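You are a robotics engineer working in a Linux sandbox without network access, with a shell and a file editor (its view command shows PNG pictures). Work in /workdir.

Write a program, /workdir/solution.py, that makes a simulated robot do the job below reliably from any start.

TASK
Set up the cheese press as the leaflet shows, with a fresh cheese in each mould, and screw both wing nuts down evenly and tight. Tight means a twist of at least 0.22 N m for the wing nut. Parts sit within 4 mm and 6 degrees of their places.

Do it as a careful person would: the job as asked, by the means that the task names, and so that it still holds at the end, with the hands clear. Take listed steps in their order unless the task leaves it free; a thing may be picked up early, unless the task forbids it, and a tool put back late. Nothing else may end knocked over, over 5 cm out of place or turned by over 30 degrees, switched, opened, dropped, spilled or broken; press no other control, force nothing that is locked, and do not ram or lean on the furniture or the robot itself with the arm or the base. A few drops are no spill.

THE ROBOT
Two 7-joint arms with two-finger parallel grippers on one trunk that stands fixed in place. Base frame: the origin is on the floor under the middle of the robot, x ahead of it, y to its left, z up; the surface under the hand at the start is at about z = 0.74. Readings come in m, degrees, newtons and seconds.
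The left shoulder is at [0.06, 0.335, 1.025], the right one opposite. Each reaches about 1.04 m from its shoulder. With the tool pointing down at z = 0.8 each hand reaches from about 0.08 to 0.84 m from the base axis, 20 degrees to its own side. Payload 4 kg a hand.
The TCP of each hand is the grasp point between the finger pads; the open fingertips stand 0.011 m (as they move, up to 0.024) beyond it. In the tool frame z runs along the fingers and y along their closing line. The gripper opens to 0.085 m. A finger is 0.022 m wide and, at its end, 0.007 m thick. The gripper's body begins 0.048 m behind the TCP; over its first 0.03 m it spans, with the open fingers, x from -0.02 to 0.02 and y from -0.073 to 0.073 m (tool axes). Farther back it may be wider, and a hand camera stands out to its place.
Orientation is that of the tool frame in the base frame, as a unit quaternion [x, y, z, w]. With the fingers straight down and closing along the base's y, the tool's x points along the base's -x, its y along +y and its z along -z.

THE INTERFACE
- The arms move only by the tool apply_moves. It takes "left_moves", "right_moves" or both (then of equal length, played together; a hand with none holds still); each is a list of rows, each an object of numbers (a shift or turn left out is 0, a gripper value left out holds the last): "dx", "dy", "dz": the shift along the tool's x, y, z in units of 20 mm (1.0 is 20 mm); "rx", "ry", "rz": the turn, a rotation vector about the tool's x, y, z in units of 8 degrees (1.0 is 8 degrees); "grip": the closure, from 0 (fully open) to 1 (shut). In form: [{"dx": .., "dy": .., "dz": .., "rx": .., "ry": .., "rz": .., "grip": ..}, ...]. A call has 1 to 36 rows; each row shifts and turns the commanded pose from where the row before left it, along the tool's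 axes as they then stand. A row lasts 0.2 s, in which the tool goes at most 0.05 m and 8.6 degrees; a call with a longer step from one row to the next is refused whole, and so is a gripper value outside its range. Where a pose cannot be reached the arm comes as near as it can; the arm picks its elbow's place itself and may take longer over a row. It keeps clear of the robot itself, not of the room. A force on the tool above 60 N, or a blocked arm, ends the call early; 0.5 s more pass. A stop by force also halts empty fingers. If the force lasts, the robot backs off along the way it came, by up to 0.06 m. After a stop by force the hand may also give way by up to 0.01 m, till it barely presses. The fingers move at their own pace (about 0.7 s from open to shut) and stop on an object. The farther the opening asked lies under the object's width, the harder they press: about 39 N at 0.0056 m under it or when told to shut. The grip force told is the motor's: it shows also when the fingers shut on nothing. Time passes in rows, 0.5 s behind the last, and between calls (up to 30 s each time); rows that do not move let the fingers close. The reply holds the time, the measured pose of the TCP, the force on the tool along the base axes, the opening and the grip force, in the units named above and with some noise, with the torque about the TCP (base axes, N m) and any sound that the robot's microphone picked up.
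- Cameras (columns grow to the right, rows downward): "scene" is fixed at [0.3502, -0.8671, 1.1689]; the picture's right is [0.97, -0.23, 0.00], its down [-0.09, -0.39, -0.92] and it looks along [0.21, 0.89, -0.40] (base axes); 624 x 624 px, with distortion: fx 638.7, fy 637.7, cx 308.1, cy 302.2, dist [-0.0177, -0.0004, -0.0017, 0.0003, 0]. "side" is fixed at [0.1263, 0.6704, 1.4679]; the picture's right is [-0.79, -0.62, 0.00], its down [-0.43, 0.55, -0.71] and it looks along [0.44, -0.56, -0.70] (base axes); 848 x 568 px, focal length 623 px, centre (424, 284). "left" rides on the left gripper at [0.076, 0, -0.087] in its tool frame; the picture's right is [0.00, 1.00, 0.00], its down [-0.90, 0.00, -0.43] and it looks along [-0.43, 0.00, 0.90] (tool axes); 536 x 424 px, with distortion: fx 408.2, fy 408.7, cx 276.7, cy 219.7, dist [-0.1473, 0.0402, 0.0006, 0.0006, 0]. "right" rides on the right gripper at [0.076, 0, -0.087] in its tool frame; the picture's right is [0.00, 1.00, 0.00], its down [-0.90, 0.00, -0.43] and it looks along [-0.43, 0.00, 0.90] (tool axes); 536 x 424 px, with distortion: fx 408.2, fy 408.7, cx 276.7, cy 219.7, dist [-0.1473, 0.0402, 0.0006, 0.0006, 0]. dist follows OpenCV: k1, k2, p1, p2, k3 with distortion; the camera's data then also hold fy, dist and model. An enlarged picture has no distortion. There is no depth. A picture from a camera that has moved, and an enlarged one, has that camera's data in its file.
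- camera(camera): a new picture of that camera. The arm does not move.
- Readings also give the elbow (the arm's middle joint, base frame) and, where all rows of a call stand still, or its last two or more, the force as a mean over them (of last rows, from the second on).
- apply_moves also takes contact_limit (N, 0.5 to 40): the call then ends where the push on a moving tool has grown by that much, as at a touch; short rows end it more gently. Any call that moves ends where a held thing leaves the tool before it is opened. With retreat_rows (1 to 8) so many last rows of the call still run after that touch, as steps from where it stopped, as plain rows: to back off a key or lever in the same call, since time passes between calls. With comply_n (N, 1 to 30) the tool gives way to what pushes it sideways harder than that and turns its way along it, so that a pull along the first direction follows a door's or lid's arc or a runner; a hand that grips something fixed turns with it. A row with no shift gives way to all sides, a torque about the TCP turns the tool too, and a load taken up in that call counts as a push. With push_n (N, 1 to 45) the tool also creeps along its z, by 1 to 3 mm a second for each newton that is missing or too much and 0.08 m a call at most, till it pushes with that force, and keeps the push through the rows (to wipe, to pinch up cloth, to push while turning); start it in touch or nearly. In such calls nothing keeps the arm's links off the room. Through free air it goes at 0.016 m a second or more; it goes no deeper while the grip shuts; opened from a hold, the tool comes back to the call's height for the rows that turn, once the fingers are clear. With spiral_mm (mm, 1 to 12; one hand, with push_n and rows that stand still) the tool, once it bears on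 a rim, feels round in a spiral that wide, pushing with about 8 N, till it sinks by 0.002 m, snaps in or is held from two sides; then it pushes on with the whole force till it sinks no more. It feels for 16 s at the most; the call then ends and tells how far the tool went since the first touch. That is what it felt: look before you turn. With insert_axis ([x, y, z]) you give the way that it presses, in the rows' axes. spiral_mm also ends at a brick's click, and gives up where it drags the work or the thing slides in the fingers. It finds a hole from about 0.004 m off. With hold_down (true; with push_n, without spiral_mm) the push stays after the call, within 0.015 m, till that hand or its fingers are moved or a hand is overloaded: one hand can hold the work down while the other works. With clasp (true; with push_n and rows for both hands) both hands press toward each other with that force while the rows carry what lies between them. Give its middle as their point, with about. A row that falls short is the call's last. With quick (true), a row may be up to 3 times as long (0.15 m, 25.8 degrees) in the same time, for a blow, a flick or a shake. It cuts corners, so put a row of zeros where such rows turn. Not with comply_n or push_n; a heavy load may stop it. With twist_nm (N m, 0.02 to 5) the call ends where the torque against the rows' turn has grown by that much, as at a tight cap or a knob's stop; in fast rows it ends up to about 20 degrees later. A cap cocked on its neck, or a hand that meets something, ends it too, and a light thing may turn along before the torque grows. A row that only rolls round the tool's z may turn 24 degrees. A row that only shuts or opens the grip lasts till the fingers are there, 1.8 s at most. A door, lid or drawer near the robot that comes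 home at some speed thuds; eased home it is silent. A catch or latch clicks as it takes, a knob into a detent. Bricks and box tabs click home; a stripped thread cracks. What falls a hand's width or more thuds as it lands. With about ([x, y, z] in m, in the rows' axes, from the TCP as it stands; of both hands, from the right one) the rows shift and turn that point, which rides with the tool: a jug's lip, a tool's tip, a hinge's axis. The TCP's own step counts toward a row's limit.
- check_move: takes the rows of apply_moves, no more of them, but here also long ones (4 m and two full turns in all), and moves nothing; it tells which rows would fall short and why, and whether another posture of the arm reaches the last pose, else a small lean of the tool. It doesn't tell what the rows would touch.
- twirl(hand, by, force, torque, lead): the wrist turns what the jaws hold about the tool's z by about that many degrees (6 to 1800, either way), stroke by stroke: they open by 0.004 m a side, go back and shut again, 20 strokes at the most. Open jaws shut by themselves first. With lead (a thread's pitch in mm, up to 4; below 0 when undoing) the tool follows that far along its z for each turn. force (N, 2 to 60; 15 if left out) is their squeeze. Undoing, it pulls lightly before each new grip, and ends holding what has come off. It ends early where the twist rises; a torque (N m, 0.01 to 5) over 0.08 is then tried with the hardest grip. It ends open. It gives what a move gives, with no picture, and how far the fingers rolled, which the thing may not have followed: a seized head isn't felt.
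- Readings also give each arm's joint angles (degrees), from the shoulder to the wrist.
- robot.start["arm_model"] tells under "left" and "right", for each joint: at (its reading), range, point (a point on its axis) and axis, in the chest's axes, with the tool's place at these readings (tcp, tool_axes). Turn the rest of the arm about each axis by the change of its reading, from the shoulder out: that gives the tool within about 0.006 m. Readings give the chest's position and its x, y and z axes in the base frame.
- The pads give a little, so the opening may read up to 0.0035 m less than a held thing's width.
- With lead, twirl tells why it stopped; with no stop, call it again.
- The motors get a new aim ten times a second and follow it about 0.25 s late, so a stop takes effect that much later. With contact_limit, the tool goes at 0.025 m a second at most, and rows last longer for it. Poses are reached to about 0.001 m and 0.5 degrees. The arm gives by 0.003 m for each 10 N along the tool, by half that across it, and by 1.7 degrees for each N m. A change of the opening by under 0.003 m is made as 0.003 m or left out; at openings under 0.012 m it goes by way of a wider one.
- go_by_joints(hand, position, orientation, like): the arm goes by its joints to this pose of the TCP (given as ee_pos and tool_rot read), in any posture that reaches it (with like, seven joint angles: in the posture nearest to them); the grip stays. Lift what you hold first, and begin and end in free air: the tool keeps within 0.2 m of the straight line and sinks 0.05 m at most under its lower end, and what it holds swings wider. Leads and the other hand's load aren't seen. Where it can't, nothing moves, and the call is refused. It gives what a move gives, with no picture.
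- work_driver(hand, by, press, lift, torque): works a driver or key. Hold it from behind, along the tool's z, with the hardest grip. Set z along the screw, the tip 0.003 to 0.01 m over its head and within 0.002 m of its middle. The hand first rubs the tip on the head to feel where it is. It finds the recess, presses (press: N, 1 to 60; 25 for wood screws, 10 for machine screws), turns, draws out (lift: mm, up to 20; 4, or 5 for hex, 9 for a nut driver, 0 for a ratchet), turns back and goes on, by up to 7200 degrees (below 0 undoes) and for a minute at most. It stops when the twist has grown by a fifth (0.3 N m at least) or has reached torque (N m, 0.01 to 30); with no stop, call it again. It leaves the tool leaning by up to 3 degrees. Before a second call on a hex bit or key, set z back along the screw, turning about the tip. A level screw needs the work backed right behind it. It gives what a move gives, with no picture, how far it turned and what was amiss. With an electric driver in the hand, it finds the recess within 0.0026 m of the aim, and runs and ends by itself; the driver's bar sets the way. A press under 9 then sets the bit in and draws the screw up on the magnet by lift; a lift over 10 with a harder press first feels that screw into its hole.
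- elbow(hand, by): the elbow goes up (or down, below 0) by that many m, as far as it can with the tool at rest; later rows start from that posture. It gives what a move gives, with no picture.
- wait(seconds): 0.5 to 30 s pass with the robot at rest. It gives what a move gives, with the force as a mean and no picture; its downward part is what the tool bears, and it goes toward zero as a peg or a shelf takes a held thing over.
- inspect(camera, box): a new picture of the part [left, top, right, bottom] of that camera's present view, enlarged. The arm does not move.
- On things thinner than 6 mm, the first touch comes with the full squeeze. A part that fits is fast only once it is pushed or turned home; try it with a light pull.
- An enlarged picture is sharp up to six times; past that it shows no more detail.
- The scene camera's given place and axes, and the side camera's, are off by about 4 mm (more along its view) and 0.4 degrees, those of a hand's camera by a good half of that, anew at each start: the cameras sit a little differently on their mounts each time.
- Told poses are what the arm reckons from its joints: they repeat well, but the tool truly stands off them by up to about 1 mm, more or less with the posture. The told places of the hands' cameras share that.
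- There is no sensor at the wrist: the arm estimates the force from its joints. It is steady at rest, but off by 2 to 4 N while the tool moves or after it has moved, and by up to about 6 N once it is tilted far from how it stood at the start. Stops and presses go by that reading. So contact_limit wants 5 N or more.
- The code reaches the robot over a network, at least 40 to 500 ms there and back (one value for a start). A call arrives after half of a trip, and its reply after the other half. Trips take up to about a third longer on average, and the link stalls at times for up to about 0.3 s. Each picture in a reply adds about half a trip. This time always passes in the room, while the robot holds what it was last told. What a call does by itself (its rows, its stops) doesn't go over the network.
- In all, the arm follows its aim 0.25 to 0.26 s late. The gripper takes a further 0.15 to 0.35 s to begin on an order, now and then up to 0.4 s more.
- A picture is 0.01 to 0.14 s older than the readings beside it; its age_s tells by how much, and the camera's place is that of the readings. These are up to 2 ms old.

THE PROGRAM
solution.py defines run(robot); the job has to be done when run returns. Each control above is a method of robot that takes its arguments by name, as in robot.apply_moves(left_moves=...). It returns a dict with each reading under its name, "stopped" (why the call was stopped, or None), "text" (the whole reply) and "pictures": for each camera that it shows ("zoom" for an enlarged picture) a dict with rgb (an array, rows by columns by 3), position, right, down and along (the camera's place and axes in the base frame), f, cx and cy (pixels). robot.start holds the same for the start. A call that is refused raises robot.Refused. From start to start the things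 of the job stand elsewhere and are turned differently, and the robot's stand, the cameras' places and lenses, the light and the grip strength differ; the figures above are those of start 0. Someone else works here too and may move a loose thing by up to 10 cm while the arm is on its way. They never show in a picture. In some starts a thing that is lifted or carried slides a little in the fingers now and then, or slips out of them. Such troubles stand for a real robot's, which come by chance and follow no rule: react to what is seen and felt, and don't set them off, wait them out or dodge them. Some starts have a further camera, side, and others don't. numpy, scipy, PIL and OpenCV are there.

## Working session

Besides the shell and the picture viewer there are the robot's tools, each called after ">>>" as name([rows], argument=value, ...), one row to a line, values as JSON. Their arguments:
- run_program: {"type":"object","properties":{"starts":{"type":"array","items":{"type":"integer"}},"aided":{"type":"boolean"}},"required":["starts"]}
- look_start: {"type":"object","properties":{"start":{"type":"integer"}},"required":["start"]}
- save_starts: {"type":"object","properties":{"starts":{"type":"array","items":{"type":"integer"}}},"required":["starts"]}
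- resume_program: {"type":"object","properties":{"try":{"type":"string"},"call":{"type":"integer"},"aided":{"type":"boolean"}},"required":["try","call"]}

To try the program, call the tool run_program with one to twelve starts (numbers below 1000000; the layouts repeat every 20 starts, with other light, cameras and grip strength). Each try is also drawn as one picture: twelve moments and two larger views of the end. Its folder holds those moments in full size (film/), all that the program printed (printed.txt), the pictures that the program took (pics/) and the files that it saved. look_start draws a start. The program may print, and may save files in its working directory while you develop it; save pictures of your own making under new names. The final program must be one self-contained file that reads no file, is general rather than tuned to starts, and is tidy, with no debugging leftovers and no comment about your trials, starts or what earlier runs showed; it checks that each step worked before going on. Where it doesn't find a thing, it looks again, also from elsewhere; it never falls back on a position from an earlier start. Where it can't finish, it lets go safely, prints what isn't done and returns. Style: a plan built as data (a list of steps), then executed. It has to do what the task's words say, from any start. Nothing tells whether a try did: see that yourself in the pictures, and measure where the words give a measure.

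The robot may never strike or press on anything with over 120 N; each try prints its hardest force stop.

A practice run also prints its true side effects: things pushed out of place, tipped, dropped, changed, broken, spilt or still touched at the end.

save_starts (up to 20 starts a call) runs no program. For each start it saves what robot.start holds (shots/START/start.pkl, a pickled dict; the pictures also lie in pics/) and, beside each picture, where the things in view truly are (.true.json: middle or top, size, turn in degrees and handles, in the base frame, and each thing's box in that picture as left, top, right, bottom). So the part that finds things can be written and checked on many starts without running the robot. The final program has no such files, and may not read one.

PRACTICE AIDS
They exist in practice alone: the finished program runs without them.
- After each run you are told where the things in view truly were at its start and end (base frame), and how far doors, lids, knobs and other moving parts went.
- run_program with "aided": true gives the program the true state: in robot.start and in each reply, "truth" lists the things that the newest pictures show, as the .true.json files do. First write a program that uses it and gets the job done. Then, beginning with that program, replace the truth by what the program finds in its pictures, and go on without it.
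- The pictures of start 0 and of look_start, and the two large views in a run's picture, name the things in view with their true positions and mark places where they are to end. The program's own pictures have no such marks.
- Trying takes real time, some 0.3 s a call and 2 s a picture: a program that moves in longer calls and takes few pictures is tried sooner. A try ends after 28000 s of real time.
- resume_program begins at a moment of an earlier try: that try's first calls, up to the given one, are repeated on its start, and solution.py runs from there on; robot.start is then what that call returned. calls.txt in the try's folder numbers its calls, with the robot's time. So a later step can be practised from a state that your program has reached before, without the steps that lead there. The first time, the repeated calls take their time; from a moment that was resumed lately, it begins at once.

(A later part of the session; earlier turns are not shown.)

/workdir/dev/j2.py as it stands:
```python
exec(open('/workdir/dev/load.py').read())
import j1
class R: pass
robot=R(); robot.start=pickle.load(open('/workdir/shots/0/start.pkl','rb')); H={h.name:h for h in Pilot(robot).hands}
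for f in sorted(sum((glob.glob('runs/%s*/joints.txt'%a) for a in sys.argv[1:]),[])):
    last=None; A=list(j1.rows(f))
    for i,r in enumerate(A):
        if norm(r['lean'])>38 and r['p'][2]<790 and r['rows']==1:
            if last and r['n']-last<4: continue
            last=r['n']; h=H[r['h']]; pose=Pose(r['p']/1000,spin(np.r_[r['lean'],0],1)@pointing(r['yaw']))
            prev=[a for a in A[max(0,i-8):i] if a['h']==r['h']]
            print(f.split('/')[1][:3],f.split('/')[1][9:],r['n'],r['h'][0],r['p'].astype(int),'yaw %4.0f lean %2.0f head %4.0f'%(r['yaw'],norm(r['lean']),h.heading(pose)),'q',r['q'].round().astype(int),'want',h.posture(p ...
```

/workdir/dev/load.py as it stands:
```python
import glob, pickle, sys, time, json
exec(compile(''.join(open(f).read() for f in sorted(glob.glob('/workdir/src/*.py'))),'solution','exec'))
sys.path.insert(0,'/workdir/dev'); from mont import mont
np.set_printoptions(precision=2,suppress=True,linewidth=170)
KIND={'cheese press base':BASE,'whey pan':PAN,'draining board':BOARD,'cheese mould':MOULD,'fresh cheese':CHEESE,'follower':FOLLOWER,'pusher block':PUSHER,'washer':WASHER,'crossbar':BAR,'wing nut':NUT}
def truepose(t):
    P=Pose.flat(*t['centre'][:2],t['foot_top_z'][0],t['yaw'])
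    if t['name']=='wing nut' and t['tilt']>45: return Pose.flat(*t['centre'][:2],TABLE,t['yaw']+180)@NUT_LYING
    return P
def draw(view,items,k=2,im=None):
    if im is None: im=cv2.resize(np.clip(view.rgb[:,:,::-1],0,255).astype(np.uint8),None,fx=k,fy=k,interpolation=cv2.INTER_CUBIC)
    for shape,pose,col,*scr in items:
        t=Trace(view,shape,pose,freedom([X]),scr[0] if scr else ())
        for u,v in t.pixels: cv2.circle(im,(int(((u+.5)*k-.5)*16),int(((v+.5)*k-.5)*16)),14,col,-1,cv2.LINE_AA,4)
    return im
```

>>> run_program(starts=[61,68,69,70,71,73,74,76,78,79,80,82], aided=true)

```text
start 61: the program ran to its end; ended at 219 s after 91 calls; force stops 0; side effects: none; picture: runs/042_start61/film.png
truly, at the start (base frame, m): cheese press base middle [0.53, 0.068, 0.819], turned -88.0 degrees; whey pan middle [0.386, 0.237, 0.75], turned -89.0 degrees; draining board middle [0.36, -0.175, 0.758], turned 111.0 degrees; cheese mould middle [0.535, 0.297, 0.765], turned 172.0 degrees; fresh cheese middle [0.353, 0.468, 0.762], turned -154.0 degrees; follower middle [0.622, 0.306, 0.755], turned 160.0 degrees; pusher block middle [0.348, 0.058, 0.755], turned 130.0 degrees; washer middle [0.502, -0.131, 0.759], turned -80.0 degrees; cheese mould middle [0.668, 0.486, 0.765], turned -96.0 degrees; fresh cheese middle [0.444, 0.475, 0.762], turned -6.0 degrees; follower middle [0.488, 0.384, 0.755], turned -58.0 degrees; pusher block middle [0.648, -0.148, 0.755], turned 125.0 degrees; washer middle [0.511, -0.18, 0.759], turned -80.0 degrees; crossbar middle [0.74, -0.198, 0.75], turned 78.0 degrees; wing nut middle [0.566, -0.297, 0.749], turned 13.0 degrees; wing nut middle [0.486, -0.354, 0.749], turned -54.0 degrees
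truly, at the end (base frame, m): cheese press base middle [0.531, 0.069, 0.819], turned -87.0 degrees; whey pan middle [0.386, 0.237, 0.75], turned -89.0 degrees; draining board middle [0.36, -0.175, 0.758], turned 111.0 degrees; cheese mould middle [0.535, 0.297, 0.765], turned 172.0 degrees; fresh cheese middle [0.353, 0.468, 0.762], turned -154.0 degrees; follower middle [0.622, 0.306, 0.755], turned 160.0 degrees; pusher block middle [0.348, 0.058, 0.755], turned 130.0 degrees; washer middle [0.502, -0.131, 0.759], turned -80.0 degrees; cheese mould middle [0.668, 0.486, 0.765], turned -96.0 degrees; fresh cheese middle [0.444, 0.475, 0.762], turned -6.0 degrees; follower middle [0.488, 0.384, 0.755], turned -58.0 degrees; pusher block middle [0.648, -0.148, 0.755], turned 125.0 degrees; washer middle [0.511, -0.18, 0.759], turned -80.0 degrees; crossbar middle [0.74, -0.198, 0.75], turned 78.0 degrees; wing nut middle [0.537, -0.046, 0.906], turned 63.0 degrees; wing nut middle [0.525, 0.184, 0.906], turned 78.0 degrees
The press is set up and both wing nuts are tight.

start 68: the program ran to its end; ended at 270 s after 114 calls; force stops 0; side effects: none; picture: runs/042_start68/film.png
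truly, at the start (base frame, m): cheese press base middle [0.566, -0.047, 0.819], turned -91.0 degrees; whey pan middle [0.389, 0.075, 0.75], turned -88.0 degrees; draining board middle [0.417, -0.142, 0.758], turned -97.0 degrees; cheese mould middle [0.471, 0.374, 0.765], turned 168.0 degrees; fresh cheese middle [0.571, 0.375, 0.762], turned 151.0 degrees; follower middle [0.699, 0.075, 0.755], turned -3.0 degrees; pusher block middle [0.463, -0.321, 0.755], turned 146.0 degrees; washer middle [0.581, -0.259, 0.759], turned -103.0 degrees; cheese mould middle [0.376, 0.347, 0.765], turned -1.0 degrees; fresh cheese middle [0.471, 0.273, 0.762], turned -169.0 degrees; follower middle [0.59, 0.227, 0.755], turned 84.0 degrees; pusher block middle [0.745, -0.363, 0.755], turned -29.0 degrees; washer middle [0.57, -0.307, 0.759], turned -103.0 degrees; crossbar middle [0.695, -0.139, 0.75], turned 81.0 degrees; wing nut middle [0.373, -0.282, 0.749], turned 42.0 degrees; wing nut middle [0.376, -0.446, 0.749], turned 14.0 degrees
truly, at the end (base frame, m): cheese press base middle [0.566, -0.047, 0.819], turned -91.0 degrees; whey pan middle [0.389, 0.075, 0.75], turned -88.0 degrees; draining board middle [0.417, -0.142, 0.758], turned -97.0 degrees; cheese mould middle [0.471, 0.374, 0.765], turned 168.0 degrees; fresh cheese middle [0.571, 0.375, 0.762], turned 151.0 degrees; follower middle [0.699, 0.075, 0.755], turned -3.0 degrees; pusher block middle [0.463, -0.321, 0.755], turned 146.0 degrees; washer middle [0.581, -0.259, 0.759], turned -103.0 degrees; cheese mould middle [0.376, 0.347, 0.765], turned -1.0 degrees; fresh cheese middle [0.471, 0.273, 0.762], turned -169.0 degrees; follower middle [0.59, 0.227, 0.755], turned 84.0 degrees; pusher block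 middle [0.745, -0.363, 0.755], turned -29.0 degrees; washer middle [0.57, -0.307, 0.759], turned -103.0 degrees; crossbar middle [0.695, -0.139, 0.75], turned 81.0 degrees; wing nut middle [0.565, -0.162, 0.906], turned 44.0 degrees; wing nut middle [0.567, 0.068, 0.906], turned -106.0 degrees
The press is set up and both wing nuts are tight.

start 69: the program ran to its end; ended at 280 s after 112 calls; force stops 0; side effects: none; picture: runs/042_start69/film.png
truly, at the start (base frame, m): cheese press base middle [0.514, -0.035, 0.819], turned 97.0 degrees; whey pan middle [0.354, 0.06, 0.75], turned -95.0 degrees; draining board middle [0.32, -0.14, 0.758], turned -90.0 degrees; cheese mould middle [0.331, 0.201, 0.765], turned -91.0 degrees; fresh cheese middle [0.289, 0.327, 0.762], turned -38.0 degrees; follower middle [0.53, 0.202, 0.755], turned 145.0 degrees; pusher block middle [0.327, -0.277, 0.755], turned 177.0 degrees; washer middle [0.448, -0.242, 0.759], turned -78.0 degrees; cheese mould middle [0.415, 0.393, 0.765], turned -136.0 degrees; fresh cheese middle [0.422, 0.26, 0.762], turned 16.0 degrees; follower middle [0.509, 0.312, 0.755], turned 104.0 degrees; pusher block middle [0.528, -0.375, 0.755], turned -124.0 degrees; washer middle [0.459, -0.29, 0.759], turned -78.0 degrees; crossbar middle [0.649, -0.404, 0.75], turned 92.0 degrees; wing nut middle [0.269, -0.352, 0.749], turned 173.0 degrees; wing nut middle [0.36, -0.492, 0.749], turned 147.0 degrees
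truly, at the end (base frame, m): cheese press base middle [0.513, -0.035, 0.819], turned 97.0 degrees; whey pan middle [0.354, 0.06, 0.75], turned -95.0 degrees; draining board middle [0.32, -0.14, 0.758], turned -90.0 degrees; cheese mould middle [0.331, 0.201, 0.765], turned -91.0 degrees; fresh cheese middle [0.289, 0.327, 0.762], turned -38.0 degrees; follower middle [0.53, 0.202, 0.755], turned 145.0 degrees; pusher block middle [0.327, -0.277, 0.755], turned 177.0 degrees; washer middle [0.448, -0.242, 0.759], turned -78.0 degrees; cheese mould middle [0.415, 0.393, 0.765], turned -136.0 degrees; fresh cheese middle [0.422, 0.26, 0.762], turned 16.0 degrees; follower middle [0.509, 0.312, 0.755], turned 104.0 degrees; pusher block middle [0.528, -0.375, 0.755], turned -124.0 degrees; washer middle [0.459, -0.29, 0.759], turned -78.0 degrees; crossbar middle [0.649, -0.404, 0.75], turned 92.0 degrees; wing nut middle [0.499, 0.079, 0.906], turned -98.0 degrees; wing nut middle [0.527, -0.149, 0.906], turned 52.0 degrees
The press is set up and both wing nuts are tight.

start 70: the program ran to its end; ended at 266 s after 105 calls; force stops 0; side effects: none; picture: runs/042_start70/film.png
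truly, at the start (base frame, m): cheese press base middle [0.461, 0.017, 0.819], turned -92.0 degrees; whey pan middle [0.297, 0.094, 0.75], turned -86.0 degrees; draining board middle [0.306, -0.156, 0.758], turned -91.0 degrees; cheese mould middle [0.291, 0.25, 0.765], turned -169.0 degrees; fresh cheese middle [0.589, 0.157, 0.762], turned -4.0 degrees; follower middle [0.545, 0.302, 0.755], turned -87.0 degrees; pusher block middle [0.376, -0.396, 0.755], turned -174.0 degrees; washer middle [0.433, -0.182, 0.759], turned -92.0 degrees; cheese mould middle [0.385, 0.27, 0.765], turned -97.0 degrees; fresh cheese middle [0.317, 0.442, 0.762], turned -127.0 degrees; follower middle [0.406, 0.427, 0.755], turned 21.0 degrees; pusher block middle [0.283, -0.33, 0.755], turned 173.0 degrees; washer middle [0.431, -0.232, 0.759], turned -92.0 degrees; crossbar middle [0.597, -0.159, 0.75], turned -99.0 degrees; wing nut middle [0.395, -0.328, 0.749], turned -120.0 degrees; wing nut middle [0.512, -0.203, 0.749], turned 11.0 degrees
truly, at the end (base frame, m): cheese press base middle [0.463, 0.016, 0.819], turned -92.0 degrees; whey pan middle [0.297, 0.094, 0.75], turned -86.0 degrees; draining board middle [0.306, -0.156, 0.758], turned -91.0 degrees; cheese mould middle [0.291, 0.25, 0.765], turned -169.0 degrees; fresh cheese middle [0.589, 0.157, 0.762], turned -4.0 degrees; follower middle [0.545, 0.302, 0.755], turned -87.0 degrees; pusher block middle [0.376, -0.396, 0.755], turned -174.0 degrees; washer middle [0.433, -0.182, 0.759], turned -92.0 degrees; cheese mould middle [0.385, 0.27, 0.765], turned -97.0 degrees; fresh cheese middle [0.317, 0.442, 0.762], turned -127.0 degrees; follower middle [0.406, 0.427, 0.755], turned 21.0 degrees; pusher block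 middle [0.283, -0.33, 0.755], turned 173.0 degrees; washer middle [0.431, -0.232, 0.759], turned -92.0 degrees; crossbar middle [0.597, -0.159, 0.75], turned -99.0 degrees; wing nut middle [0.468, 0.131, 0.906], turned -107.0 degrees; wing nut middle [0.459, -0.099, 0.906], turned 58.0 degrees
The press is set up and both wing nuts are tight.

start 71: the program ran to its end; ended at 363 s after 134 calls; force stops 0; side effects: none; picture: runs/042_start71/film.png
truly, at the start (base frame, m): cheese press base middle [0.505, 0.063, 0.819], turned -89.0 degrees; whey pan middle [0.365, 0.159, 0.75], turned -91.0 degrees; draining board middle [0.37, -0.04, 0.758], turned -90.0 degrees; cheese mould middle [0.38, 0.329, 0.765], turned 79.0 degrees; fresh cheese middle [0.464, 0.28, 0.762], turned -160.0 degrees; follower middle [0.617, 0.262, 0.755], turned -171.0 degrees; pusher block middle [0.291, -0.075, 0.755], turned 1.0 degrees; washer middle [0.491, -0.185, 0.759], turned -99.0 degrees; cheese mould middle [0.375, 0.463, 0.765], turned 19.0 degrees; fresh cheese middle [0.497, 0.361, 0.762], turned 101.0 degrees; follower middle [0.594, 0.428, 0.755], turned -6.0 degrees; pusher block middle [0.336, -0.187, 0.755], turned 100.0 degrees; washer middle [0.483, -0.235, 0.759], turned -99.0 degrees; crossbar middle [0.762, -0.141, 0.75], turned 2.0 degrees; wing nut middle [0.537, -0.318, 0.749], turned -11.0 degrees; wing nut middle [0.416, -0.3, 0.749], turned 1.0 degrees
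truly, at the end (base frame, m): cheese press base middle [0.507, 0.063, 0.819], turned -90.0 degrees; whey pan middle [0.365, 0.159, 0.75], turned -91.0 degrees; draining board middle [0.37, -0.04, 0.758], turned -90.0 degrees; cheese mould middle [0.38, 0.329, 0.765], turned 79.0 degrees; fresh cheese middle [0.464, 0.28, 0.762], turned -160.0 degrees; follower middle [0.617, 0.262, 0.755], turned -171.0 degrees; pusher block middle [0.291, -0.075, 0.755], turned 1.0 degrees; washer middle [0.491, -0.185, 0.759], turned -99.0 degrees; cheese mould middle [0.375, 0.463, 0.765], turned 19.0 degrees; fresh cheese middle [0.497, 0.361, 0.762], turned 101.0 degrees; follower middle [0.594, 0.428, 0.755], turned -6.0 degrees; pusher block middle [0.336, -0.187, 0.755], turned 100.0 degrees; washer middle [0.483, -0.235, 0.759], turned -99.0 degrees; crossbar middle [0.762, -0.141, 0.75], turned 2.0 degrees; wing nut middle [0.506, 0.178, 0.906], turned 75.0 degrees; wing nut middle [0.508, -0.052, 0.906], turned 61.0 degrees
fit the right wing nut: the wing nut is not where it was
The press is set up and both wing nuts are tight.

start 73: the program ran to its end; ended at 198 s after 86 calls; force stops 0; side effects: none; picture: runs/042_start73/film.png
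truly, at the start (base frame, m): cheese press base middle [0.615, 0.049, 0.819], turned -90.0 degrees; whey pan middle [0.447, 0.128, 0.75], turned -88.0 degrees; draining board middle [0.447, -0.106, 0.758], turned -96.0 degrees; cheese mould middle [0.736, 0.399, 0.765], turned -167.0 degrees; fresh cheese middle [0.544, 0.279, 0.762], turned 57.0 degrees; follower middle [0.655, 0.289, 0.755], turned 101.0 degrees; pusher block middle [0.452, -0.409, 0.755], turned 58.0 degrees; washer middle [0.57, -0.188, 0.759], turned -75.0 degrees; cheese mould middle [0.465, 0.371, 0.765], turned 175.0 degrees; fresh cheese middle [0.761, 0.192, 0.762], turned -80.0 degrees; follower middle [0.571, 0.425, 0.755], turned 126.0 degrees; pusher block middle [0.671, -0.139, 0.755], turned 56.0 degrees; washer middle [0.583, -0.236, 0.759], turned -75.0 degrees; crossbar middle [0.753, -0.042, 0.75], turned -91.0 degrees; wing nut middle [0.493, -0.314, 0.749], turned -98.0 degrees; wing nut middle [0.7, -0.261, 0.749], turned -33.0 degrees
truly, at the end (base frame, m): cheese press base middle [0.616, 0.05, 0.819], turned -90.0 degrees; whey pan middle [0.447, 0.128, 0.75], turned -88.0 degrees; draining board middle [0.447, -0.106, 0.758], turned -96.0 degrees; cheese mould middle [0.736, 0.399, 0.765], turned -167.0 degrees; fresh cheese middle [0.544, 0.279, 0.762], turned 57.0 degrees; follower middle [0.655, 0.289, 0.755], turned 101.0 degrees; pusher block middle [0.452, -0.409, 0.755], turned 58.0 degrees; washer middle [0.57, -0.188, 0.759], turned -75.0 degrees; cheese mould middle [0.465, 0.371, 0.765], turned 175.0 degrees; fresh cheese middle [0.761, 0.192, 0.762], turned -80.0 degrees; follower middle [0.571, 0.425, 0.755], turned 126.0 degrees; pusher block middle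 [0.671, -0.139, 0.755], turned 56.0 degrees; washer middle [0.583, -0.236, 0.759], turned -75.0 degrees; crossbar middle [0.753, -0.042, 0.75], turned -91.0 degrees; wing nut middle [0.616, 0.165, 0.906], turned -165.0 degrees; wing nut middle [0.616, -0.065, 0.906], turned -120.0 degrees
The press is set up and both wing nuts are tight.

start 74: the program ran to its end; ended at 262 s after 100 calls; force stops 0; side effects: none; picture: runs/042_start74/film.png
truly, at the start (base frame, m): cheese press base middle [0.611, -0.036, 0.819], turned -88.0 degrees; whey pan middle [0.45, 0.108, 0.75], turned -100.0 degrees; draining board middle [0.457, -0.122, 0.758], turned -86.0 degrees; cheese mould middle [0.569, 0.187, 0.765], turned 65.0 degrees; fresh cheese middle [0.57, 0.403, 0.762], turned -109.0 degrees; follower middle [0.689, 0.203, 0.755], turned 2.0 degrees; pusher block middle [0.746, -0.349, 0.755], turned -58.0 degrees; washer middle [0.57, -0.241, 0.759], turned -105.0 degrees; cheese mould middle [0.441, 0.347, 0.765], turned -56.0 degrees; fresh cheese middle [0.536, 0.285, 0.762], turned 173.0 degrees; follower middle [0.705, 0.346, 0.755], turned 151.0 degrees; pusher block middle [0.648, -0.398, 0.755], turned 52.0 degrees; washer middle [0.557, -0.29, 0.759], turned -105.0 degrees; crossbar middle [0.743, -0.144, 0.75], turned 96.0 degrees; wing nut middle [0.455, -0.299, 0.749], turned -19.0 degrees; wing nut middle [0.821, -0.189, 0.749], turned 103.0 degrees
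truly, at the end (base frame, m): cheese press base middle [0.613, -0.037, 0.819], turned -88.0 degrees; whey pan middle [0.45, 0.108, 0.75], turned -100.0 degrees; draining board middle [0.457, -0.122, 0.758], turned -86.0 degrees; cheese mould middle [0.569, 0.187, 0.765], turned 65.0 degrees; fresh cheese middle [0.57, 0.403, 0.762], turned -109.0 degrees; follower middle [0.689, 0.203, 0.755], turned 2.0 degrees; pusher block middle [0.746, -0.349, 0.755], turned -58.0 degrees; washer middle [0.57, -0.241, 0.759], turned -105.0 degrees; cheese mould middle [0.441, 0.347, 0.765], turned -56.0 degrees; fresh cheese middle [0.536, 0.285, 0.762], turned 173.0 degrees; follower middle [0.705, 0.346, 0.755], turned 151.0 degrees; pusher block middle [0.648, -0.398, 0.755], turned 52.0 degrees; washer middle [0.557, -0.29, 0.759], turned -105.0 degrees; crossbar middle [0.743, -0.144, 0.75], turned 96.0 degrees; wing nut middle [0.617, -0.152, 0.906], turned 48.0 degrees; wing nut middle [0.609, 0.078, 0.906], turned 62.0 degrees
fit the left wing nut: the wing nut slipped out of the fingers
The press is set up and both wing nuts are tight.

start 76: the program ran to its end; ended at 432 s after 148 calls; force stops 0; side effects: none; picture: runs/042_start76/film.png
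truly, at the start (base frame, m): cheese press base middle [0.519, 0.002, 0.819], turned -95.0 degrees; whey pan middle [0.359, 0.103, 0.75], turned -89.0 degrees; draining board middle [0.37, -0.09, 0.758], turned -90.0 degrees; cheese mould middle [0.318, 0.291, 0.765], turned -81.0 degrees; fresh cheese middle [0.47, 0.414, 0.762], turned -119.0 degrees; follower middle [0.614, 0.239, 0.755], turned -121.0 degrees; pusher block middle [0.447, -0.229, 0.755], turned -144.0 degrees; washer middle [0.547, -0.22, 0.759], turned -67.0 degrees; cheese mould middle [0.366, 0.379, 0.765], turned 105.0 degrees; fresh cheese middle [0.41, 0.269, 0.762], turned -101.0 degrees; follower middle [0.589, 0.354, 0.755], turned -21.0 degrees; pusher block middle [0.459, -0.386, 0.755], turned -151.0 degrees; washer middle [0.566, -0.266, 0.759], turned -67.0 degrees; crossbar middle [0.658, -0.305, 0.75], turned 88.0 degrees; wing nut middle [0.379, -0.456, 0.749], turned -125.0 degrees; wing nut middle [0.682, -0.125, 0.749], turned -51.0 degrees
truly, at the end (base frame, m): cheese press base middle [0.519, 0.002, 0.819], turned -95.0 degrees; whey pan middle [0.359, 0.103, 0.75], turned -89.0 degrees; draining board middle [0.37, -0.09, 0.758], turned -90.0 degrees; cheese mould middle [0.318, 0.291, 0.765], turned -81.0 degrees; fresh cheese middle [0.47, 0.414, 0.762], turned -119.0 degrees; follower middle [0.614, 0.239, 0.755], turned -121.0 degrees; pusher block middle [0.447, -0.229, 0.755], turned -144.0 degrees; washer middle [0.547, -0.22, 0.759], turned -67.0 degrees; cheese mould middle [0.366, 0.379, 0.765], turned 105.0 degrees; fresh cheese middle [0.41, 0.269, 0.762], turned -101.0 degrees; follower middle [0.589, 0.354, 0.755], turned -21.0 degrees; pusher block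 middle [0.459, -0.386, 0.755], turned -151.0 degrees; washer middle [0.566, -0.266, 0.759], turned -67.0 degrees; crossbar middle [0.658, -0.305, 0.75], turned 88.0 degrees; wing nut middle [0.529, 0.116, 0.906], turned 70.0 degrees; wing nut middle [0.509, -0.113, 0.906], turned -19.0 degrees
fit the right wing nut: the wing nut is not where it was
The press is set up and both wing nuts are tight.

start 78: the program ran to its end; ended at 207 s after 92 calls; force stops 0; side effects: none; picture: runs/042_start78/film.png
truly, at the start (base frame, m): cheese press base middle [0.697, 0.06, 0.819], turned 109.0 degrees; whey pan middle [0.516, 0.045, 0.75], turned -87.0 degrees; draining board middle [0.511, -0.173, 0.758], turned -99.0 degrees; cheese mould middle [0.467, 0.277, 0.765], turned 154.0 degrees; fresh cheese middle [0.725, 0.374, 0.762], turned -69.0 degrees; follower middle [0.641, 0.387, 0.755], turned 163.0 degrees; pusher block middle [0.543, -0.369, 0.755], turned -25.0 degrees; washer middle [0.754, -0.157, 0.759], turned -126.0 degrees; cheese mould middle [0.591, 0.291, 0.765], turned 129.0 degrees; fresh cheese middle [0.494, 0.383, 0.762], turned 1.0 degrees; follower middle [0.72, 0.275, 0.755], turned -35.0 degrees; pusher block middle [0.544, -0.46, 0.755], turned 151.0 degrees; washer middle [0.724, -0.198, 0.759], turned -126.0 degrees; crossbar middle [0.761, -0.397, 0.75], turned 82.0 degrees; wing nut middle [0.855, -0.226, 0.749], turned -105.0 degrees; wing nut middle [0.648, -0.393, 0.749], turned 53.0 degrees
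truly, at the end (base frame, m): cheese press base middle [0.697, 0.06, 0.819], turned 109.0 degrees; whey pan middle [0.516, 0.045, 0.75], turned -87.0 degrees; draining board middle [0.511, -0.173, 0.758], turned -99.0 degrees; cheese mould middle [0.467, 0.277, 0.765], turned 154.0 degrees; fresh cheese middle [0.725, 0.374, 0.762], turned -69.0 degrees; follower middle [0.641, 0.387, 0.755], turned 163.0 degrees; pusher block middle [0.543, -0.369, 0.755], turned -25.0 degrees; washer middle [0.754, -0.157, 0.759], turned -126.0 degrees; cheese mould middle [0.591, 0.291, 0.765], turned 129.0 degrees; fresh cheese middle [0.494, 0.383, 0.762], turned 1.0 degrees; follower middle [0.72, 0.275, 0.755], turned -35.0 degrees; pusher block middle [0.544, -0.46, 0.755], turned 151.0 degrees; washer middle [0.724, -0.198, 0.759], turned -126.0 degrees; crossbar middle [0.761, -0.397, 0.75], turned 82.0 degrees; wing nut middle [0.734, -0.049, 0.906], turned -130.0 degrees; wing nut middle [0.659, 0.169, 0.906], turned 19.0 degrees
The press is set up and both wing nuts are tight.

start 79: the program ran to its end; ended at 331 s after 132 calls; force stops 0; side effects: none; picture: runs/042_start79/film.png
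truly, at the start (base frame, m): cheese press base middle [0.512, 0.06, 0.819], turned -92.0 degrees; whey pan middle [0.343, 0.154, 0.75], turned -89.0 degrees; draining board middle [0.37, -0.04, 0.758], turned -90.0 degrees; cheese mould middle [0.333, 0.337, 0.765], turned 63.0 degrees; fresh cheese middle [0.425, 0.415, 0.762], turned 165.0 degrees; follower middle [0.648, 0.044, 0.755], turned -137.0 degrees; pusher block middle [0.309, -0.167, 0.755], turned -174.0 degrees; washer middle [0.467, -0.18, 0.759], turned -95.0 degrees; cheese mould middle [0.638, 0.268, 0.765], turned 160.0 degrees; fresh cheese middle [0.662, 0.367, 0.762], turned 164.0 degrees; follower middle [0.443, 0.498, 0.755], turned -16.0 degrees; pusher block middle [0.538, -0.132, 0.755], turned 145.0 degrees; washer middle [0.462, -0.23, 0.759], turned -95.0 degrees; crossbar middle [0.683, -0.21, 0.75], turned -81.0 degrees; wing nut middle [0.373, -0.299, 0.749], turned -147.0 degrees; wing nut middle [0.523, -0.405, 0.749], turned -51.0 degrees
truly, at the end (base frame, m): cheese press base middle [0.513, 0.06, 0.819], turned -91.0 degrees; whey pan middle [0.343, 0.154, 0.75], turned -89.0 degrees; draining board middle [0.37, -0.04, 0.758], turned -90.0 degrees; cheese mould middle [0.333, 0.337, 0.765], turned 63.0 degrees; fresh cheese middle [0.425, 0.415, 0.762], turned 165.0 degrees; follower middle [0.648, 0.044, 0.755], turned -137.0 degrees; pusher block middle [0.309, -0.167, 0.755], turned -174.0 degrees; washer middle [0.467, -0.18, 0.759], turned -95.0 degrees; cheese mould middle [0.638, 0.268, 0.765], turned 160.0 degrees; fresh cheese middle [0.662, 0.367, 0.762], turned 164.0 degrees; follower middle [0.443, 0.498, 0.755], turned -16.0 degrees; pusher block middle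 [0.538, -0.132, 0.755], turned 145.0 degrees; washer middle [0.462, -0.23, 0.759], turned -95.0 degrees; crossbar middle [0.683, -0.21, 0.75], turned -81.0 degrees; wing nut middle [0.511, -0.055, 0.906], turned -121.0 degrees; wing nut middle [0.516, 0.175, 0.906], turned 73.0 degrees
fit the right wing nut: the wing nut slipped out of the fingers
The press is set up and both wing nuts are tight.

start 80: the program ran to its end; ended at 277 s after 106 calls; force stops 0; side effects: none; picture: runs/042_start80/film.png
truly, at the start (base frame, m): cheese press base middle [0.609, 0.029, 0.819], turned -89.0 degrees; whey pan middle [0.471, 0.118, 0.75], turned -93.0 degrees; draining board middle [0.448, -0.094, 0.758], turned -96.0 degrees; cheese mould middle [0.457, 0.278, 0.765], turned -74.0 degrees; fresh cheese middle [0.504, 0.411, 0.762], turned -9.0 degrees; follower middle [0.749, 0.202, 0.755], turned -89.0 degrees; pusher block middle [0.7, -0.249, 0.755], turned 70.0 degrees; washer middle [0.609, -0.222, 0.759], turned -88.0 degrees; cheese mould middle [0.598, 0.394, 0.765], turned -21.0 degrees; fresh cheese middle [0.583, 0.231, 0.762], turned -120.0 degrees; follower middle [0.429, 0.428, 0.755], turned 78.0 degrees; pusher block middle [0.534, -0.27, 0.755], turned -80.0 degrees; washer middle [0.611, -0.271, 0.759], turned -88.0 degrees; crossbar middle [0.751, -0.016, 0.75], turned 90.0 degrees; wing nut middle [0.715, -0.353, 0.749], turned 65.0 degrees; wing nut middle [0.536, -0.405, 0.749], turned 165.0 degrees
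truly, at the end (base frame, m): cheese press base middle [0.609, 0.028, 0.819], turned -89.0 degrees; whey pan middle [0.471, 0.118, 0.75], turned -93.0 degrees; draining board middle [0.448, -0.094, 0.758], turned -96.0 degrees; cheese mould middle [0.457, 0.278, 0.765], turned -74.0 degrees; fresh cheese middle [0.504, 0.411, 0.762], turned -9.0 degrees; follower middle [0.749, 0.202, 0.755], turned -89.0 degrees; pusher block middle [0.7, -0.249, 0.755], turned 70.0 degrees; washer middle [0.609, -0.222, 0.759], turned -88.0 degrees; cheese mould middle [0.598, 0.394, 0.765], turned -21.0 degrees; fresh cheese middle [0.583, 0.231, 0.762], turned -120.0 degrees; follower middle [0.429, 0.428, 0.755], turned 78.0 degrees; pusher block middle [0.534, -0.27, 0.755], turned -80.0 degrees; washer middle [0.611, -0.271, 0.759], turned -88.0 degrees; crossbar middle [0.751, -0.016, 0.75], turned 90.0 degrees; wing nut middle [0.611, -0.086, 0.906], turned 61.0 degrees; wing nut middle [0.607, 0.143, 0.906], turned 77.0 degrees
fit the right wing nut: the wing nut slipped out of the fingers
The press is set up and both wing nuts are tight.

start 82: the program ran to its end; ended at 275 s after 104 calls; force stops 0; side effects: none; picture: runs/042_start82/film.png
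truly, at the start (base frame, m): cheese press base middle [0.474, -0.035, 0.819], turned -96.0 degrees; whey pan middle [0.299, 0.045, 0.75], turned -90.0 degrees; draining board middle [0.307, -0.165, 0.758], turned 90.0 degrees; cheese mould middle [0.311, 0.257, 0.765], turned -106.0 degrees; fresh cheese middle [0.393, 0.357, 0.762], turned 109.0 degrees; follower middle [0.489, 0.19, 0.755], turned 48.0 degrees; pusher block middle [0.474, -0.408, 0.755], turned -87.0 degrees; washer middle [0.527, -0.241, 0.759], turned -113.0 degrees; cheese mould middle [0.276, 0.362, 0.765], turned 90.0 degrees; fresh cheese middle [0.407, 0.279, 0.762], turned 85.0 degrees; follower middle [0.552, 0.284, 0.755], turned 106.0 degrees; pusher block middle [0.36, -0.302, 0.755], turned -19.0 degrees; washer middle [0.507, -0.287, 0.759], turned -113.0 degrees; crossbar middle [0.613, -0.092, 0.75], turned -95.0 degrees; wing nut middle [0.283, -0.335, 0.749], turned 80.0 degrees; wing nut middle [0.397, -0.414, 0.749], turned 42.0 degrees
truly, at the end (base frame, m): cheese press base middle [0.474, -0.034, 0.819], turned -96.0 degrees; whey pan middle [0.299, 0.045, 0.75], turned -90.0 degrees; draining board middle [0.307, -0.165, 0.758], turned 90.0 degrees; cheese mould middle [0.311, 0.257, 0.765], turned -106.0 degrees; fresh cheese middle [0.393, 0.357, 0.762], turned 109.0 degrees; follower middle [0.489, 0.19, 0.755], turned 48.0 degrees; pusher block middle [0.474, -0.408, 0.755], turned -87.0 degrees; washer middle [0.527, -0.241, 0.759], turned -113.0 degrees; cheese mould middle [0.276, 0.362, 0.765], turned 90.0 degrees; fresh cheese middle [0.407, 0.279, 0.762], turned 85.0 degrees; follower middle [0.552, 0.284, 0.755], turned 106.0 degrees; pusher block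 middle [0.36, -0.302, 0.755], turned -19.0 degrees; washer middle [0.507, -0.287, 0.759], turned -113.0 degrees; crossbar middle [0.613, -0.092, 0.75], turned -95.0 degrees; wing nut middle [0.462, -0.149, 0.906], turned -126.0 degrees; wing nut middle [0.486, 0.08, 0.906], turned 70.0 degrees
The press is set up and both wing nuts are tight.
```

```bash
cd /workdir; python dev/j2.py 042 | cut -c1-200; grep -c "REFUSED\|short" runs/042*/log.txt | tr '\n' ' '; grep -h "TROUBLE\|stop " runs/042*/log.txt | cut -d' ' -f3- | cut -c1-90 | sed 's/row [0-9]*//' | sort | uniq -c | sort -rn | head -20; python dev/j1.py 042 | cut -c1-150
```

```text
042 61 40 r [ 603 -299  767] yaw  150 lean 61 head  -59 q [ 48  64  26 123 -53 -44 -20] want [ 61 122 -58 -63  -2] sw -23 elbow [ 319  -52 1204] minz 1030
042 61 72 r [ 577 -298  765] yaw  149 lean 61 head  -63 q [ 46  63  20 126 -55 -50 -20] want [ 62 125 -59 -65  -7] sw -17 elbow [ 326  -62 1212] minz 1210
042 68 46 r [ 380 -288  764] yaw  133 lean 40 head  -35 q [ -9  52   6 103 -28  64 -12] want [ 52 103 -24  62 -16] sw -3 elbow [ 386 -389 1284] minz 1284
042 68 94 r [ 380 -346  766] yaw   90 lean 61 head -129 q [  54   64   22  112   32   54 -157] want [  61  111   48   66 -173] sw -20 elbow [ 285  -27 1210] minz 1210
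042 69 36 r [ 365 -484  764] yaw -122 lean 40 head   55 q [ -6  50 -11 113  50  57  12] want [ 49 114  43  51  18] sw 10 elbow [ 378 -371 1297] minz 1296
042 69 92 r [ 556 -204  764] yaw  -90 lean 61 head  106 q [-26  68 -17  89 -50  60 147] want [ 66  90 116 -70 -26] sw 17 elbow [ 405 -508 1187] minz 1187
042 70 36 r [ 514 -213  764] yaw  102 lean 40 head  -70 q [-23  57 -22  95 -26  48 -50] want [ 54  96 -46  56 -34] sw 20 elbow [ 381 -471 1258] minz 1256
042 70 85 r [ 457 -347  765] yaw   60 lean 61 head -143 q [  41   74   36   76    6   82 -136] want [  69   75   32   90 -160] sw -34 elbow [ 372  -71 1136] minz 1136
042 71 72 r [ 628 -248  766] yaw  150 lean 61 head  -64 q [ 44  62  15 114 -67 -46   0] want [ 61 113 -67 -59   7] sw -13 elbow [ 331  -75 1222] minz 1119
042 71 115 r [ 627 -249  767] yaw  149 lean 61 head  -65 q [ 41  61  11 114 -67 -50   0] want [ 61 113 -67 -59   5] sw -9 elbow [ 342  -90 1225] minz 1132
042 74 44 r [ 648 -300  765] yaw -179 lean 41 head   -4 q [ 11  48  10 119   4 -28 -11] want [ 48 118  -7 -28   4] sw -6 elbow [ 371 -273 1303] minz 1303
042 76 38 r [ 675 -132  765] yaw -141 lean 40 head   29 q [-12  58 -33 102 -18  -9  59] want [ 52 102  62 -21 -37] sw 29 elbow [ 405 -410 1251] minz 1251
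042 76 84 l [551 248 768] yaw -149 lean 61 head   72 q [  18   67  -29  124  116   88 -176] want [ 61 125 -68 -63  -7] sw 29 elbow [ 428  215 1193] minz 1193
042 76 130 r [ 429 -347  767] yaw  120 lean 60 head -103 q [  78   74   49  130   41   14 -151] want [ 60 128 -98 -59  -9] sw -48 elbow [ 151   66 1135] minz 1135
042 78 38 r [ 847 -223  763] yaw  165 lean 39 head  -30 q [ 22  65  15  67  27  17 -58] want [ 64  66  53  23 -75] sw -13 elbow [ 415 -193 1204] minz 1203
042 78 73 r [ 624 -200  765] yaw  178 lean 42 head  -22 q [ 38  51  26 120   5 -28 -36] want [ 49 120 -25 -31   4] sw -20 elbow [ 324 -131 1286] minz 1166
042 79 45 r [ 368 -293  764] yaw  122 lean 40 head -104 q [-109  -54 -139  135   50   10 -149] want [  46  136 -102  -40   -3] sw -31 elbow [ 157   -2 1270] minz 1090
042 79 113 r [ 577 -252  766] yaw -149 lean 61 head   42 q [-34  69 -27 132  31 -59  36] want [ 63 133  37 -74  12] sw 29 elbow [ 383 -551 1180] minz 1179
042 80 87 r [ 677 -350  766] yaw -177 lean 61 head    5 q [  1  61   6 123   4 -66  -3] want [ 61 123   2 -65   3] sw -4 elbow [ 429 -330 1227] minz 1227
042 82 45 r [ 293 -336  763] yaw  171 lean 40 head   -5 q [ -3  50   3 110  -5  60   0] want [ 50 109  -3  61  -2] sw -1 elbow [ 381 -354 1295] minz 1295
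042 82 85 r [306 198 765] yaw  -96 lean 61 head   37 q [ 39  62  -9 121  42 -57   3] want [ 61 121  43 -62  -5] sw 10 elbow [ 350 -101 1226] minz 1227
runs/042_start61/log.txt:0 runs/042_start68/log.txt:0 runs/042_start69/log.txt:0 runs/042_start70/log.txt:0 runs/042_start71/log.txt:0 runs/042_start73/log.txt:0 runs/042_start74/log.txt:0 runs/042_start76/log.txt:0 runs/042_start78/log.txt:0 runs/042_start79/log.txt:0 runs/042_start80/log.txt:0 runs/042_start82/log.txt:0       3 TROUBLE Slipped the wing nut slipped out of the fingers
      2 TROUBLE Missing the wing nut is not where it was
      1    stop stopped in  (right hand): the held thing left the tool F [-0.3, 0.7, -0.6] Tz
      1    stop stopped in  (right hand): the held thing left the tool F [-0.1, -1.8, 2.2] Tz
      1    stop stopped in  (right hand): the held thing left the tool F [-0.1, -0.3, 0.2] Tz
      1    stop stopped in  (right hand): CONTACT F [0.6, 0.6, 1.2] Tz -0.02
      1    stop stopped in  (right hand): CONTACT F [-3.2, 0.5, 0.7] Tz -0.07
      1    stop stopped in  (right hand): CONTACT F [-0.3, -0.1, 2.2] Tz 0.06
      1    stop stopped in  (right hand): CONTACT F [-0.2, -0.5, 0.0] Tz 0.08
042_start61 left q0 [35.8 32.1 62.4] swivel [-37. -37. -17.  10.  18.] q2 flips [12, 14, 18, 20] min elbow z 1378.0
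042_start61 right q0 [  2.1  21.2 -39.4] swivel [-80. -23.   2.  23.  41.] q2 flips [21, 23, 27, 29] min elbow z 1030.0
042_start68 left q0 [ -0.1  17.9 -36.4] swivel [-10.  -6.  14.  14.  15.] q2 flips [12, 14, 18, 20] min elbow z 1397.0
042_start68 right q0 [-43.3  35.8 -88.6] swivel [-51. -28.  -3.  21.  51.] q2 flips [21, 24, 28, 36] min elbow z 1210.0
042_start69 left q0 [ 22.7  25.  -20.1] swivel [-2. -1.  2. 11. 11.] q2 flips [12, 14, 18, 20] min elbow z 1404.0
042_start69 right q0 [27.6 20.2 55.2] swivel [-26. -21.   8.  25.  41.] q2 flips [21, 23, 27, 29] min elbow z 1187.0
042_start70 left q0 [  5.2  19.8 -33.5] swivel [-7. -5. 11. 15. 15.] q2 flips [12, 14, 18, 20] min elbow z 1401.0
042_start70 right q0 [-24.3  27.  -59.5] swivel [-34. -15.  11.  30.  43.] q2 flips [21, 23, 28, 30] min elbow z 1136.0
042_start71 left q0 [-35.9  25.1 -66.5] swivel [-43. -41.   1.  31.  31.] q2 flips [12, 16, 21, 23] min elbow z 1363.0
042_start71 right q0 [ -9.6  28.3 -47.1] swivel [-62. -15.  -0.  18.  33.] q2 flips [24, 26, 32, 34, 38, 44] min elbow z 1119.0
042_start73 left q0 [ -9.   30.6 -50.8] swivel [-16.   9.  30.  55.  56.] q2 flips [12, 14, 18, 20] min elbow z 1103.0
042_start73 right q0 [-19.4  28.  -56.6] swivel [-22. -18.   7.  33.  42.] q2 flips [21, 23, 28, 30] min elbow z 1110.0
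042_start74 left q0 [  4.3  17.4 -30.8] swivel [-8. -5. 12. 12. 12.] q2 flips [12, 14, 18, 20] min elbow z 1400.0
042_start74 right q0 [-39.3  30.  -71.1] swivel [-46. -21.   4.  20.  38.] q2 flips [21, 26, 31, 33] min elbow z 1141.0
042_start76 left q0 [ -9.2  19.8 -31. ] swivel [-45.  -8.  17.  51.  52.] q2 flips [12, 14, 18, 20] min elbow z 1181.0
042_start76 right q0 [-29.4  21.9 -71.5] swivel [-48. -26.  -8.  29.  46.] q2 flips [21, 26, 31, 33] min elbow z 1135.0
042_start78 left q0 [  9.7  18.5 -26.3] swivel [-4.  2. 11. 42. 42.] q2 flips [12, 14, 18, 20] min elbow z 1151.0
042_start78 right q0 [-30.2  31.7 -72.6] swivel [-47. -18.   3.  41.  42.] q2 flips [21, 26, 31, 33] min elbow z 1147.0
042_start79 left q0 [-33.1  26.9 -82. ] swivel [-45. -35.   1.  38.  38.] q2 flips [12, 17, 22, 24] min elbow z 1355.0
042_start79 right q0 [-24.5  30.9 -66.5] swivel [-99. -37.   0.  25.  37.] q2 flips [25, 30, 35, 64] min elbow z 1090.0
042_start80 left q0 [ -9.4  19.5 -49. ] swivel [-16.  -9.  20.  21.  22.] q2 flips [12, 14, 18, 20] min elbow z 1391.0
042_start80 right q0 [-14.3  26.8 -49.3] swivel [-53. -14.  11.  34.  41.] q2 flips [21, 23, 29, 35] min elbow z 1189.0
042_start82 left q0 [38.5 16.  -5.8] swivel [-5. -4.  1.  4.  6.] q2 flips [12, 14, 18, 20] min elbow z 1404.0
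042_start82 right q0 [-42.2  31.7 -81.8] swivel [-42. -18.  -1.  29.  45.] q2 flips [21, 24, 30, 36] min elbow z 1226.0
```

```bash
cd /workdir; for s in 71 74 76 79 80; do echo == $s; grep -B7 -A3 "TROUBLE" runs/042_start$s/log.txt | cut -c1-200; done; cat dev/ng.py
```

```text
== 71
31 59s  stock base:(0.5 0.1 0.5) leafle:) crossb:(-0.2 0.0 0.0) whey p:(1.2 -1.3 0.0) draini:(0.6 -0.7 -0.5) mould:(0.9 0.9 0.0) cheese:(1.2 0.4 1.0) follow:(1.3 1.0 -0.5) pusher:(-0.5 -0.5 0.0) washe
31 59s DONE 0 find the parts cpu 42
31 59s  pick wing nut right cost 12.6 (417 -306 762) yaw 92 lean 0 -> (652 -248 766) yaw 150 lean 62 table
37 115s    #12 locate wing nut q 0.17 seen 0.69 doubt 0.84 dist 181 moved (-3.0 -0.2 0.0) (0.2 -6.6 3.1) err(86.0 -17.4 0.0) dyaw 12.9 tilt 89.8/90
37 115s    #12 locate wing nut q 0.12 seen 0.46 doubt 0.58 dist 177 moved (2.6 4.0 0.0) (0.0 -0.0 -5.3) err(90.0 -13.2 -1.7) dyaw 4.6 tilt 119.5/90
37 115s    #12 locate wing nut q 0.14 seen 0.69 doubt 1.07 dist 181 moved (13.1 12.0 0.0) (0.0 -0.3 -1.7) err(101.2 -5.2 -0.0) dyaw 8.2 tilt 90.0/90
37 115s    #12 locate wing nut q 0.13 seen 0.50 doubt 0.57 dist 177 moved (-0.9 -2.2 0.0) (0.0 -0.0 4.6) err(88.3 -19.3 -1.7) dyaw 14.5 tilt 119.5/90
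37 115s TROUBLE Missing the wing nut is not where it was
43 126s  stray 3 wing nut truly (328 -283 749) tilt 90 | 0.57 e2 t95a | 0.47 e2 t119 | 0.29 e8 t0 cpu 11
47 146s  stray 2 wing nut truly (328 -283 749) tilt 90 | 0.58 e1 t90a | 0.35 e2 t119 | 0.23 e6 t0 cpu 4
47 146s    #17 examine wing nut q 0.77 seen 1.21 doubt 0.25 dist 173 moved (0.0 0.0 -0.2) (-0.8 -0.0 -0.2) err(-0.1 -0.3 -1.3) dyaw -0.1 tilt 90.1/90
== 74
66 170s    replan 0.0644 0.0
66 170s  pick wing nut right cost 22.4 (822 -191 764) yaw -166 lean 20 -> (674 -250 764) yaw 180 lean 49 table
68 180s    #19 locate wing nut q 0.65 seen 0.66 doubt 0.67 dist 191 moved (1.3 0.4 0.0) (-4.1 -1.0 0.4) err(0.3 -1.5 -0.0) dyaw 1.0 tilt 90.0/90
68 180s    #19 locate wing nut q 0.67 seen 0.57 doubt 0.20 dist 187 moved (0.4 0.2 0.0) (0.0 -0.0 -0.3) err(-0.7 -1.8 -1.7) dyaw 0.3 tilt 119.5/90
69 184s    feel off (-0.1 0.7 -0.5) rot (0.1 -0.1 0.3) F [-0.5 -1.   2.3]
71 188s    grasp True 0.0479 [-0.3 -1.2  2.4] [(91, [0.74, 0.758])]
72 189s    stop stopped in row 4 (right hand): the held thing left the tool F [-0.1, -1.8, 2.2] Tz -0.18
72 189s TROUBLE Slipped the wing nut slipped out of the fingers
80 201s  stray 3 wing nut truly (806 -191 751) tilt 0 | 0.57 e3 t0 | 0.37 e4 t142a | 0.34 e5 t119 cpu 13
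84 224s  stray 2 wing nut truly (806 -191 751) tilt 0 | 0.50 e2 t0 | 0.29 e5 t119 | 0.22 e5 t90 cpu 6
84 224s    #24 examine wing nut q 0.61 seen 1.37 doubt 0.34 dist 190 moved (-0.2 -0.1 -1.5) (-1.1 -0.2 0.3) err(-0.3 -1.8 -1.0) dyaw 0.3 tilt 1.1/0
== 76
32 69s  stock base:(-1.0 -1.0 0.5) leafle:) crossb:(-0.6 -2.9 0.0) whey p:(-2.0 -1.5 0.0) draini:(-0.5 -2.1 -0.5) mould:(-0.1 -1.2 0.0) cheese:(-1.5 -2.5 1.0) follow:(-2.8 -2.3 -0.5) pusher:(-0.5 -1.6
32 69s DONE 0 find the parts cpu 43
32 69s  pick wing nut right cost 11.4 (674 -133 764) yaw -142 lean 40 -> (359 -350 769) yaw 180 lean 22 table
36 106s    #12 locate wing nut q 0.74 seen 0.61 doubt 0.89 dist 188 moved (0.3 2.3 0.0) (0.4 0.3 0.9) err(-0.8 -0.8 -0.0) dyaw -0.1 tilt 90.0/90
36 106s    #12 locate wing nut q 0.46 seen 0.56 doubt 0.24 dist 184 moved (0.4 3.0 0.0) (-0.0 -0.0 2.2) err(-0.6 -0.3 -1.7) dyaw 1.1 tilt 119.5/90
37 111s    feel off (0.3 -1.2 -0.4) rot (-0.0 -0.2 -0.0) F [ 2.1  0.3 -0.4]
39 114s    grasp False 0.0 [-0.1 -0.8  4.3] []
40 116s TROUBLE Missing the wing nut is not where it was
48 128s  stray 3 wing nut truly (661 -65 749) tilt 90 | 0.62 e3 t90 | 0.52 e3 t119 | 0.33 e230 t90 cpu 11
52 151s  stray 2 wing nut truly (661 -65 749) tilt 90 | 0.60 e2 t91a | 0.36 e2 t119 | 0.23 e28 t119 cpu 5
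52 151s    #17 examine wing nut q 0.74 seen 1.14 doubt 0.33 dist 172 moved (-0.0 -0.0 -0.2) (-0.2 0.8 -0.0) err(-0.9 -0.7 -1.2) dyaw -0.0 tilt 90.8/90
== 79
50 133s    #13 check_hold wing nut q 0.74 seen 0.57 doubt 0.92 dist 129 moved (1.6 0.2 3.2) (1.3 -1.8 0.1) err(0.6 -0.4 -0.2) dyaw -0.9 tilt 29.8/28
51 138s    feel off (0.1 0.0 -0.2) rot (0.0 -0.1 0.2) F [ 2.2  0.5 -1.4]
53 140s  pick wing nut right cost 0.1 (580 -250 766) yaw 180 lean 0 -> (509 -56 921) yaw -92 lean 0 fine
56 152s    #14 locate wing nut q 0.80 seen 0.65 doubt 0.14 dist 178 moved (3.0 0.2 0.0) (0.0 0.0 1.1) err(1.1 -0.8 0.5) dyaw -0.2 tilt 0.0/0
57 156s    feel off (-0.1 0.1 0.0) rot (-0.1 0.2 0.2) F [-0.9  0.9 -1. ]
59 159s    grasp True 0.0475 [-0.7  1.  -0.9] [(0, [0.74, 0.763])]
60 160s    stop stopped in row 4 (right hand): the held thing left the tool F [-0.3, 0.7, -0.6] Tz -0.01
60 160s TROUBLE Slipped the wing nut slipped out of the fingers
70 181s  stray 3 wing nut truly (583 -250 751) tilt 0 | 0.59 e2 t0 | 0.35 e162 t90 | 0.31 e164 t119 cpu 13
74 204s  stray 2 wing nut truly (583 -250 751) tilt 0 | 0.54 e1 t0 | 0.25 e5 t119 | 0.24 e6 t90 cpu 5
74 204s    #19 examine wing nut q 0.73 seen 1.36 doubt 0.28 dist 176 moved (-0.4 -0.1 -0.9) (-0.6 0.5 0.2) err(0.2 -1.2 -0.4) dyaw 0.2 tilt 0.8/0
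== 80
40 113s    replan 0.0644 0.0
40 113s  pick wing nut right cost 12.5 (721 -355 762) yaw 154 lean 0 -> (677 -350 766) yaw 180 lean 62 table
43 122s    #13 locate wing nut q 0.61 seen 0.69 doubt 0.49 dist 178 moved (0.1 -0.7 0.0) (3.5 -1.7 1.0) err(1.2 -0.1 0.0) dyaw -0.2 tilt 90.0/90
43 122s    #13 locate wing nut q 0.48 seen 0.50 doubt 0.25 dist 174 moved (-1.8 1.3 0.0) (0.0 0.0 -0.9) err(-1.0 1.6 -1.7) dyaw -2.1 tilt 119.5/90
44 127s    feel off (-0.9 0.2 -1.0) rot (-0.1 0.0 -0.1) F [ 0.6 -0.6  1.4]
46 131s    grasp True 0.048 [-0.2 -0.7  0.8] [(91, [0.74, 0.758])]
47 132s    stop stopped in row 4 (right hand): the held thing left the tool F [-0.1, -0.3, 0.2] Tz -0.02
47 132s TROUBLE Slipped the wing nut slipped out of the fingers
55 145s  stray 3 wing nut truly (701 -351 751) tilt 0 | 0.58 e1 t0 | 0.30 e13 t119 | 0.30 e16 t90 cpu 13
59 169s  stray 2 wing nut truly (701 -351 751) tilt 0 | 0.50 e1 t0 | 0.26 e4 t119 | 0.23 e16 t90 cpu 5
59 169s    #18 examine wing nut q 0.64 seen 1.36 doubt 0.29 dist 178 moved (-0.3 0.4 -1.0) (1.2 -0.1 -0.6) err(0.6 0.2 -0.5) dyaw -0.1 tilt 1.2/0
import glob,re,sys,collections
T=collections.defaultdict(lambda:collections.Counter())
for f in sorted(sum((glob.glob('runs/%s_start*/log.txt'%p) for p in sys.argv[1:]),[])):
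    L=open(f).read().split('\n')
    for i,l in enumerate(L):
        if 'pick wing nut' in l and l.endswith('table'):
            a,b=re.findall(r'lean (\d+)',l); felt=None; roll=None; res=None; loc=None
            for j in range(i+1,min(i+14,len(L))):
                m=L[j]
                if 'pick wing' in m: break
                if ('locate' in m or 'examine' in m) and loc is None: loc=m
                if 'feel off' in m and not felt: felt=m
                if ' held 0' in m: res='held '+m.split()[3][:5]; break
                if 'TROUBLE' in m: res=m.split('TROUBLE')[1][:30]; break
            if not felt or not res: continue
            rot=[float(x) for x in re.findall(r'\(([^)]*)\)',loc)[1].split()]; roll=(rot[0]**2+rot[1]**2)**.5
            key=(int(a),int(b),'rolled' if roll>7 else 'flat','awry' if 'examine' in loc else '')
            T[key][res if not res.startswith('held') else 'ok'+('' if float(res[5:])>.04 else ' endwise')]+=1
            if not res.startswith('held'): print(f.split('/')[1],l[:110],'|',loc[loc.index('err'):],'|',felt[felt.index('off'):][:22],res)
for k in sorted(T): print(k,dict(T[k]))
```

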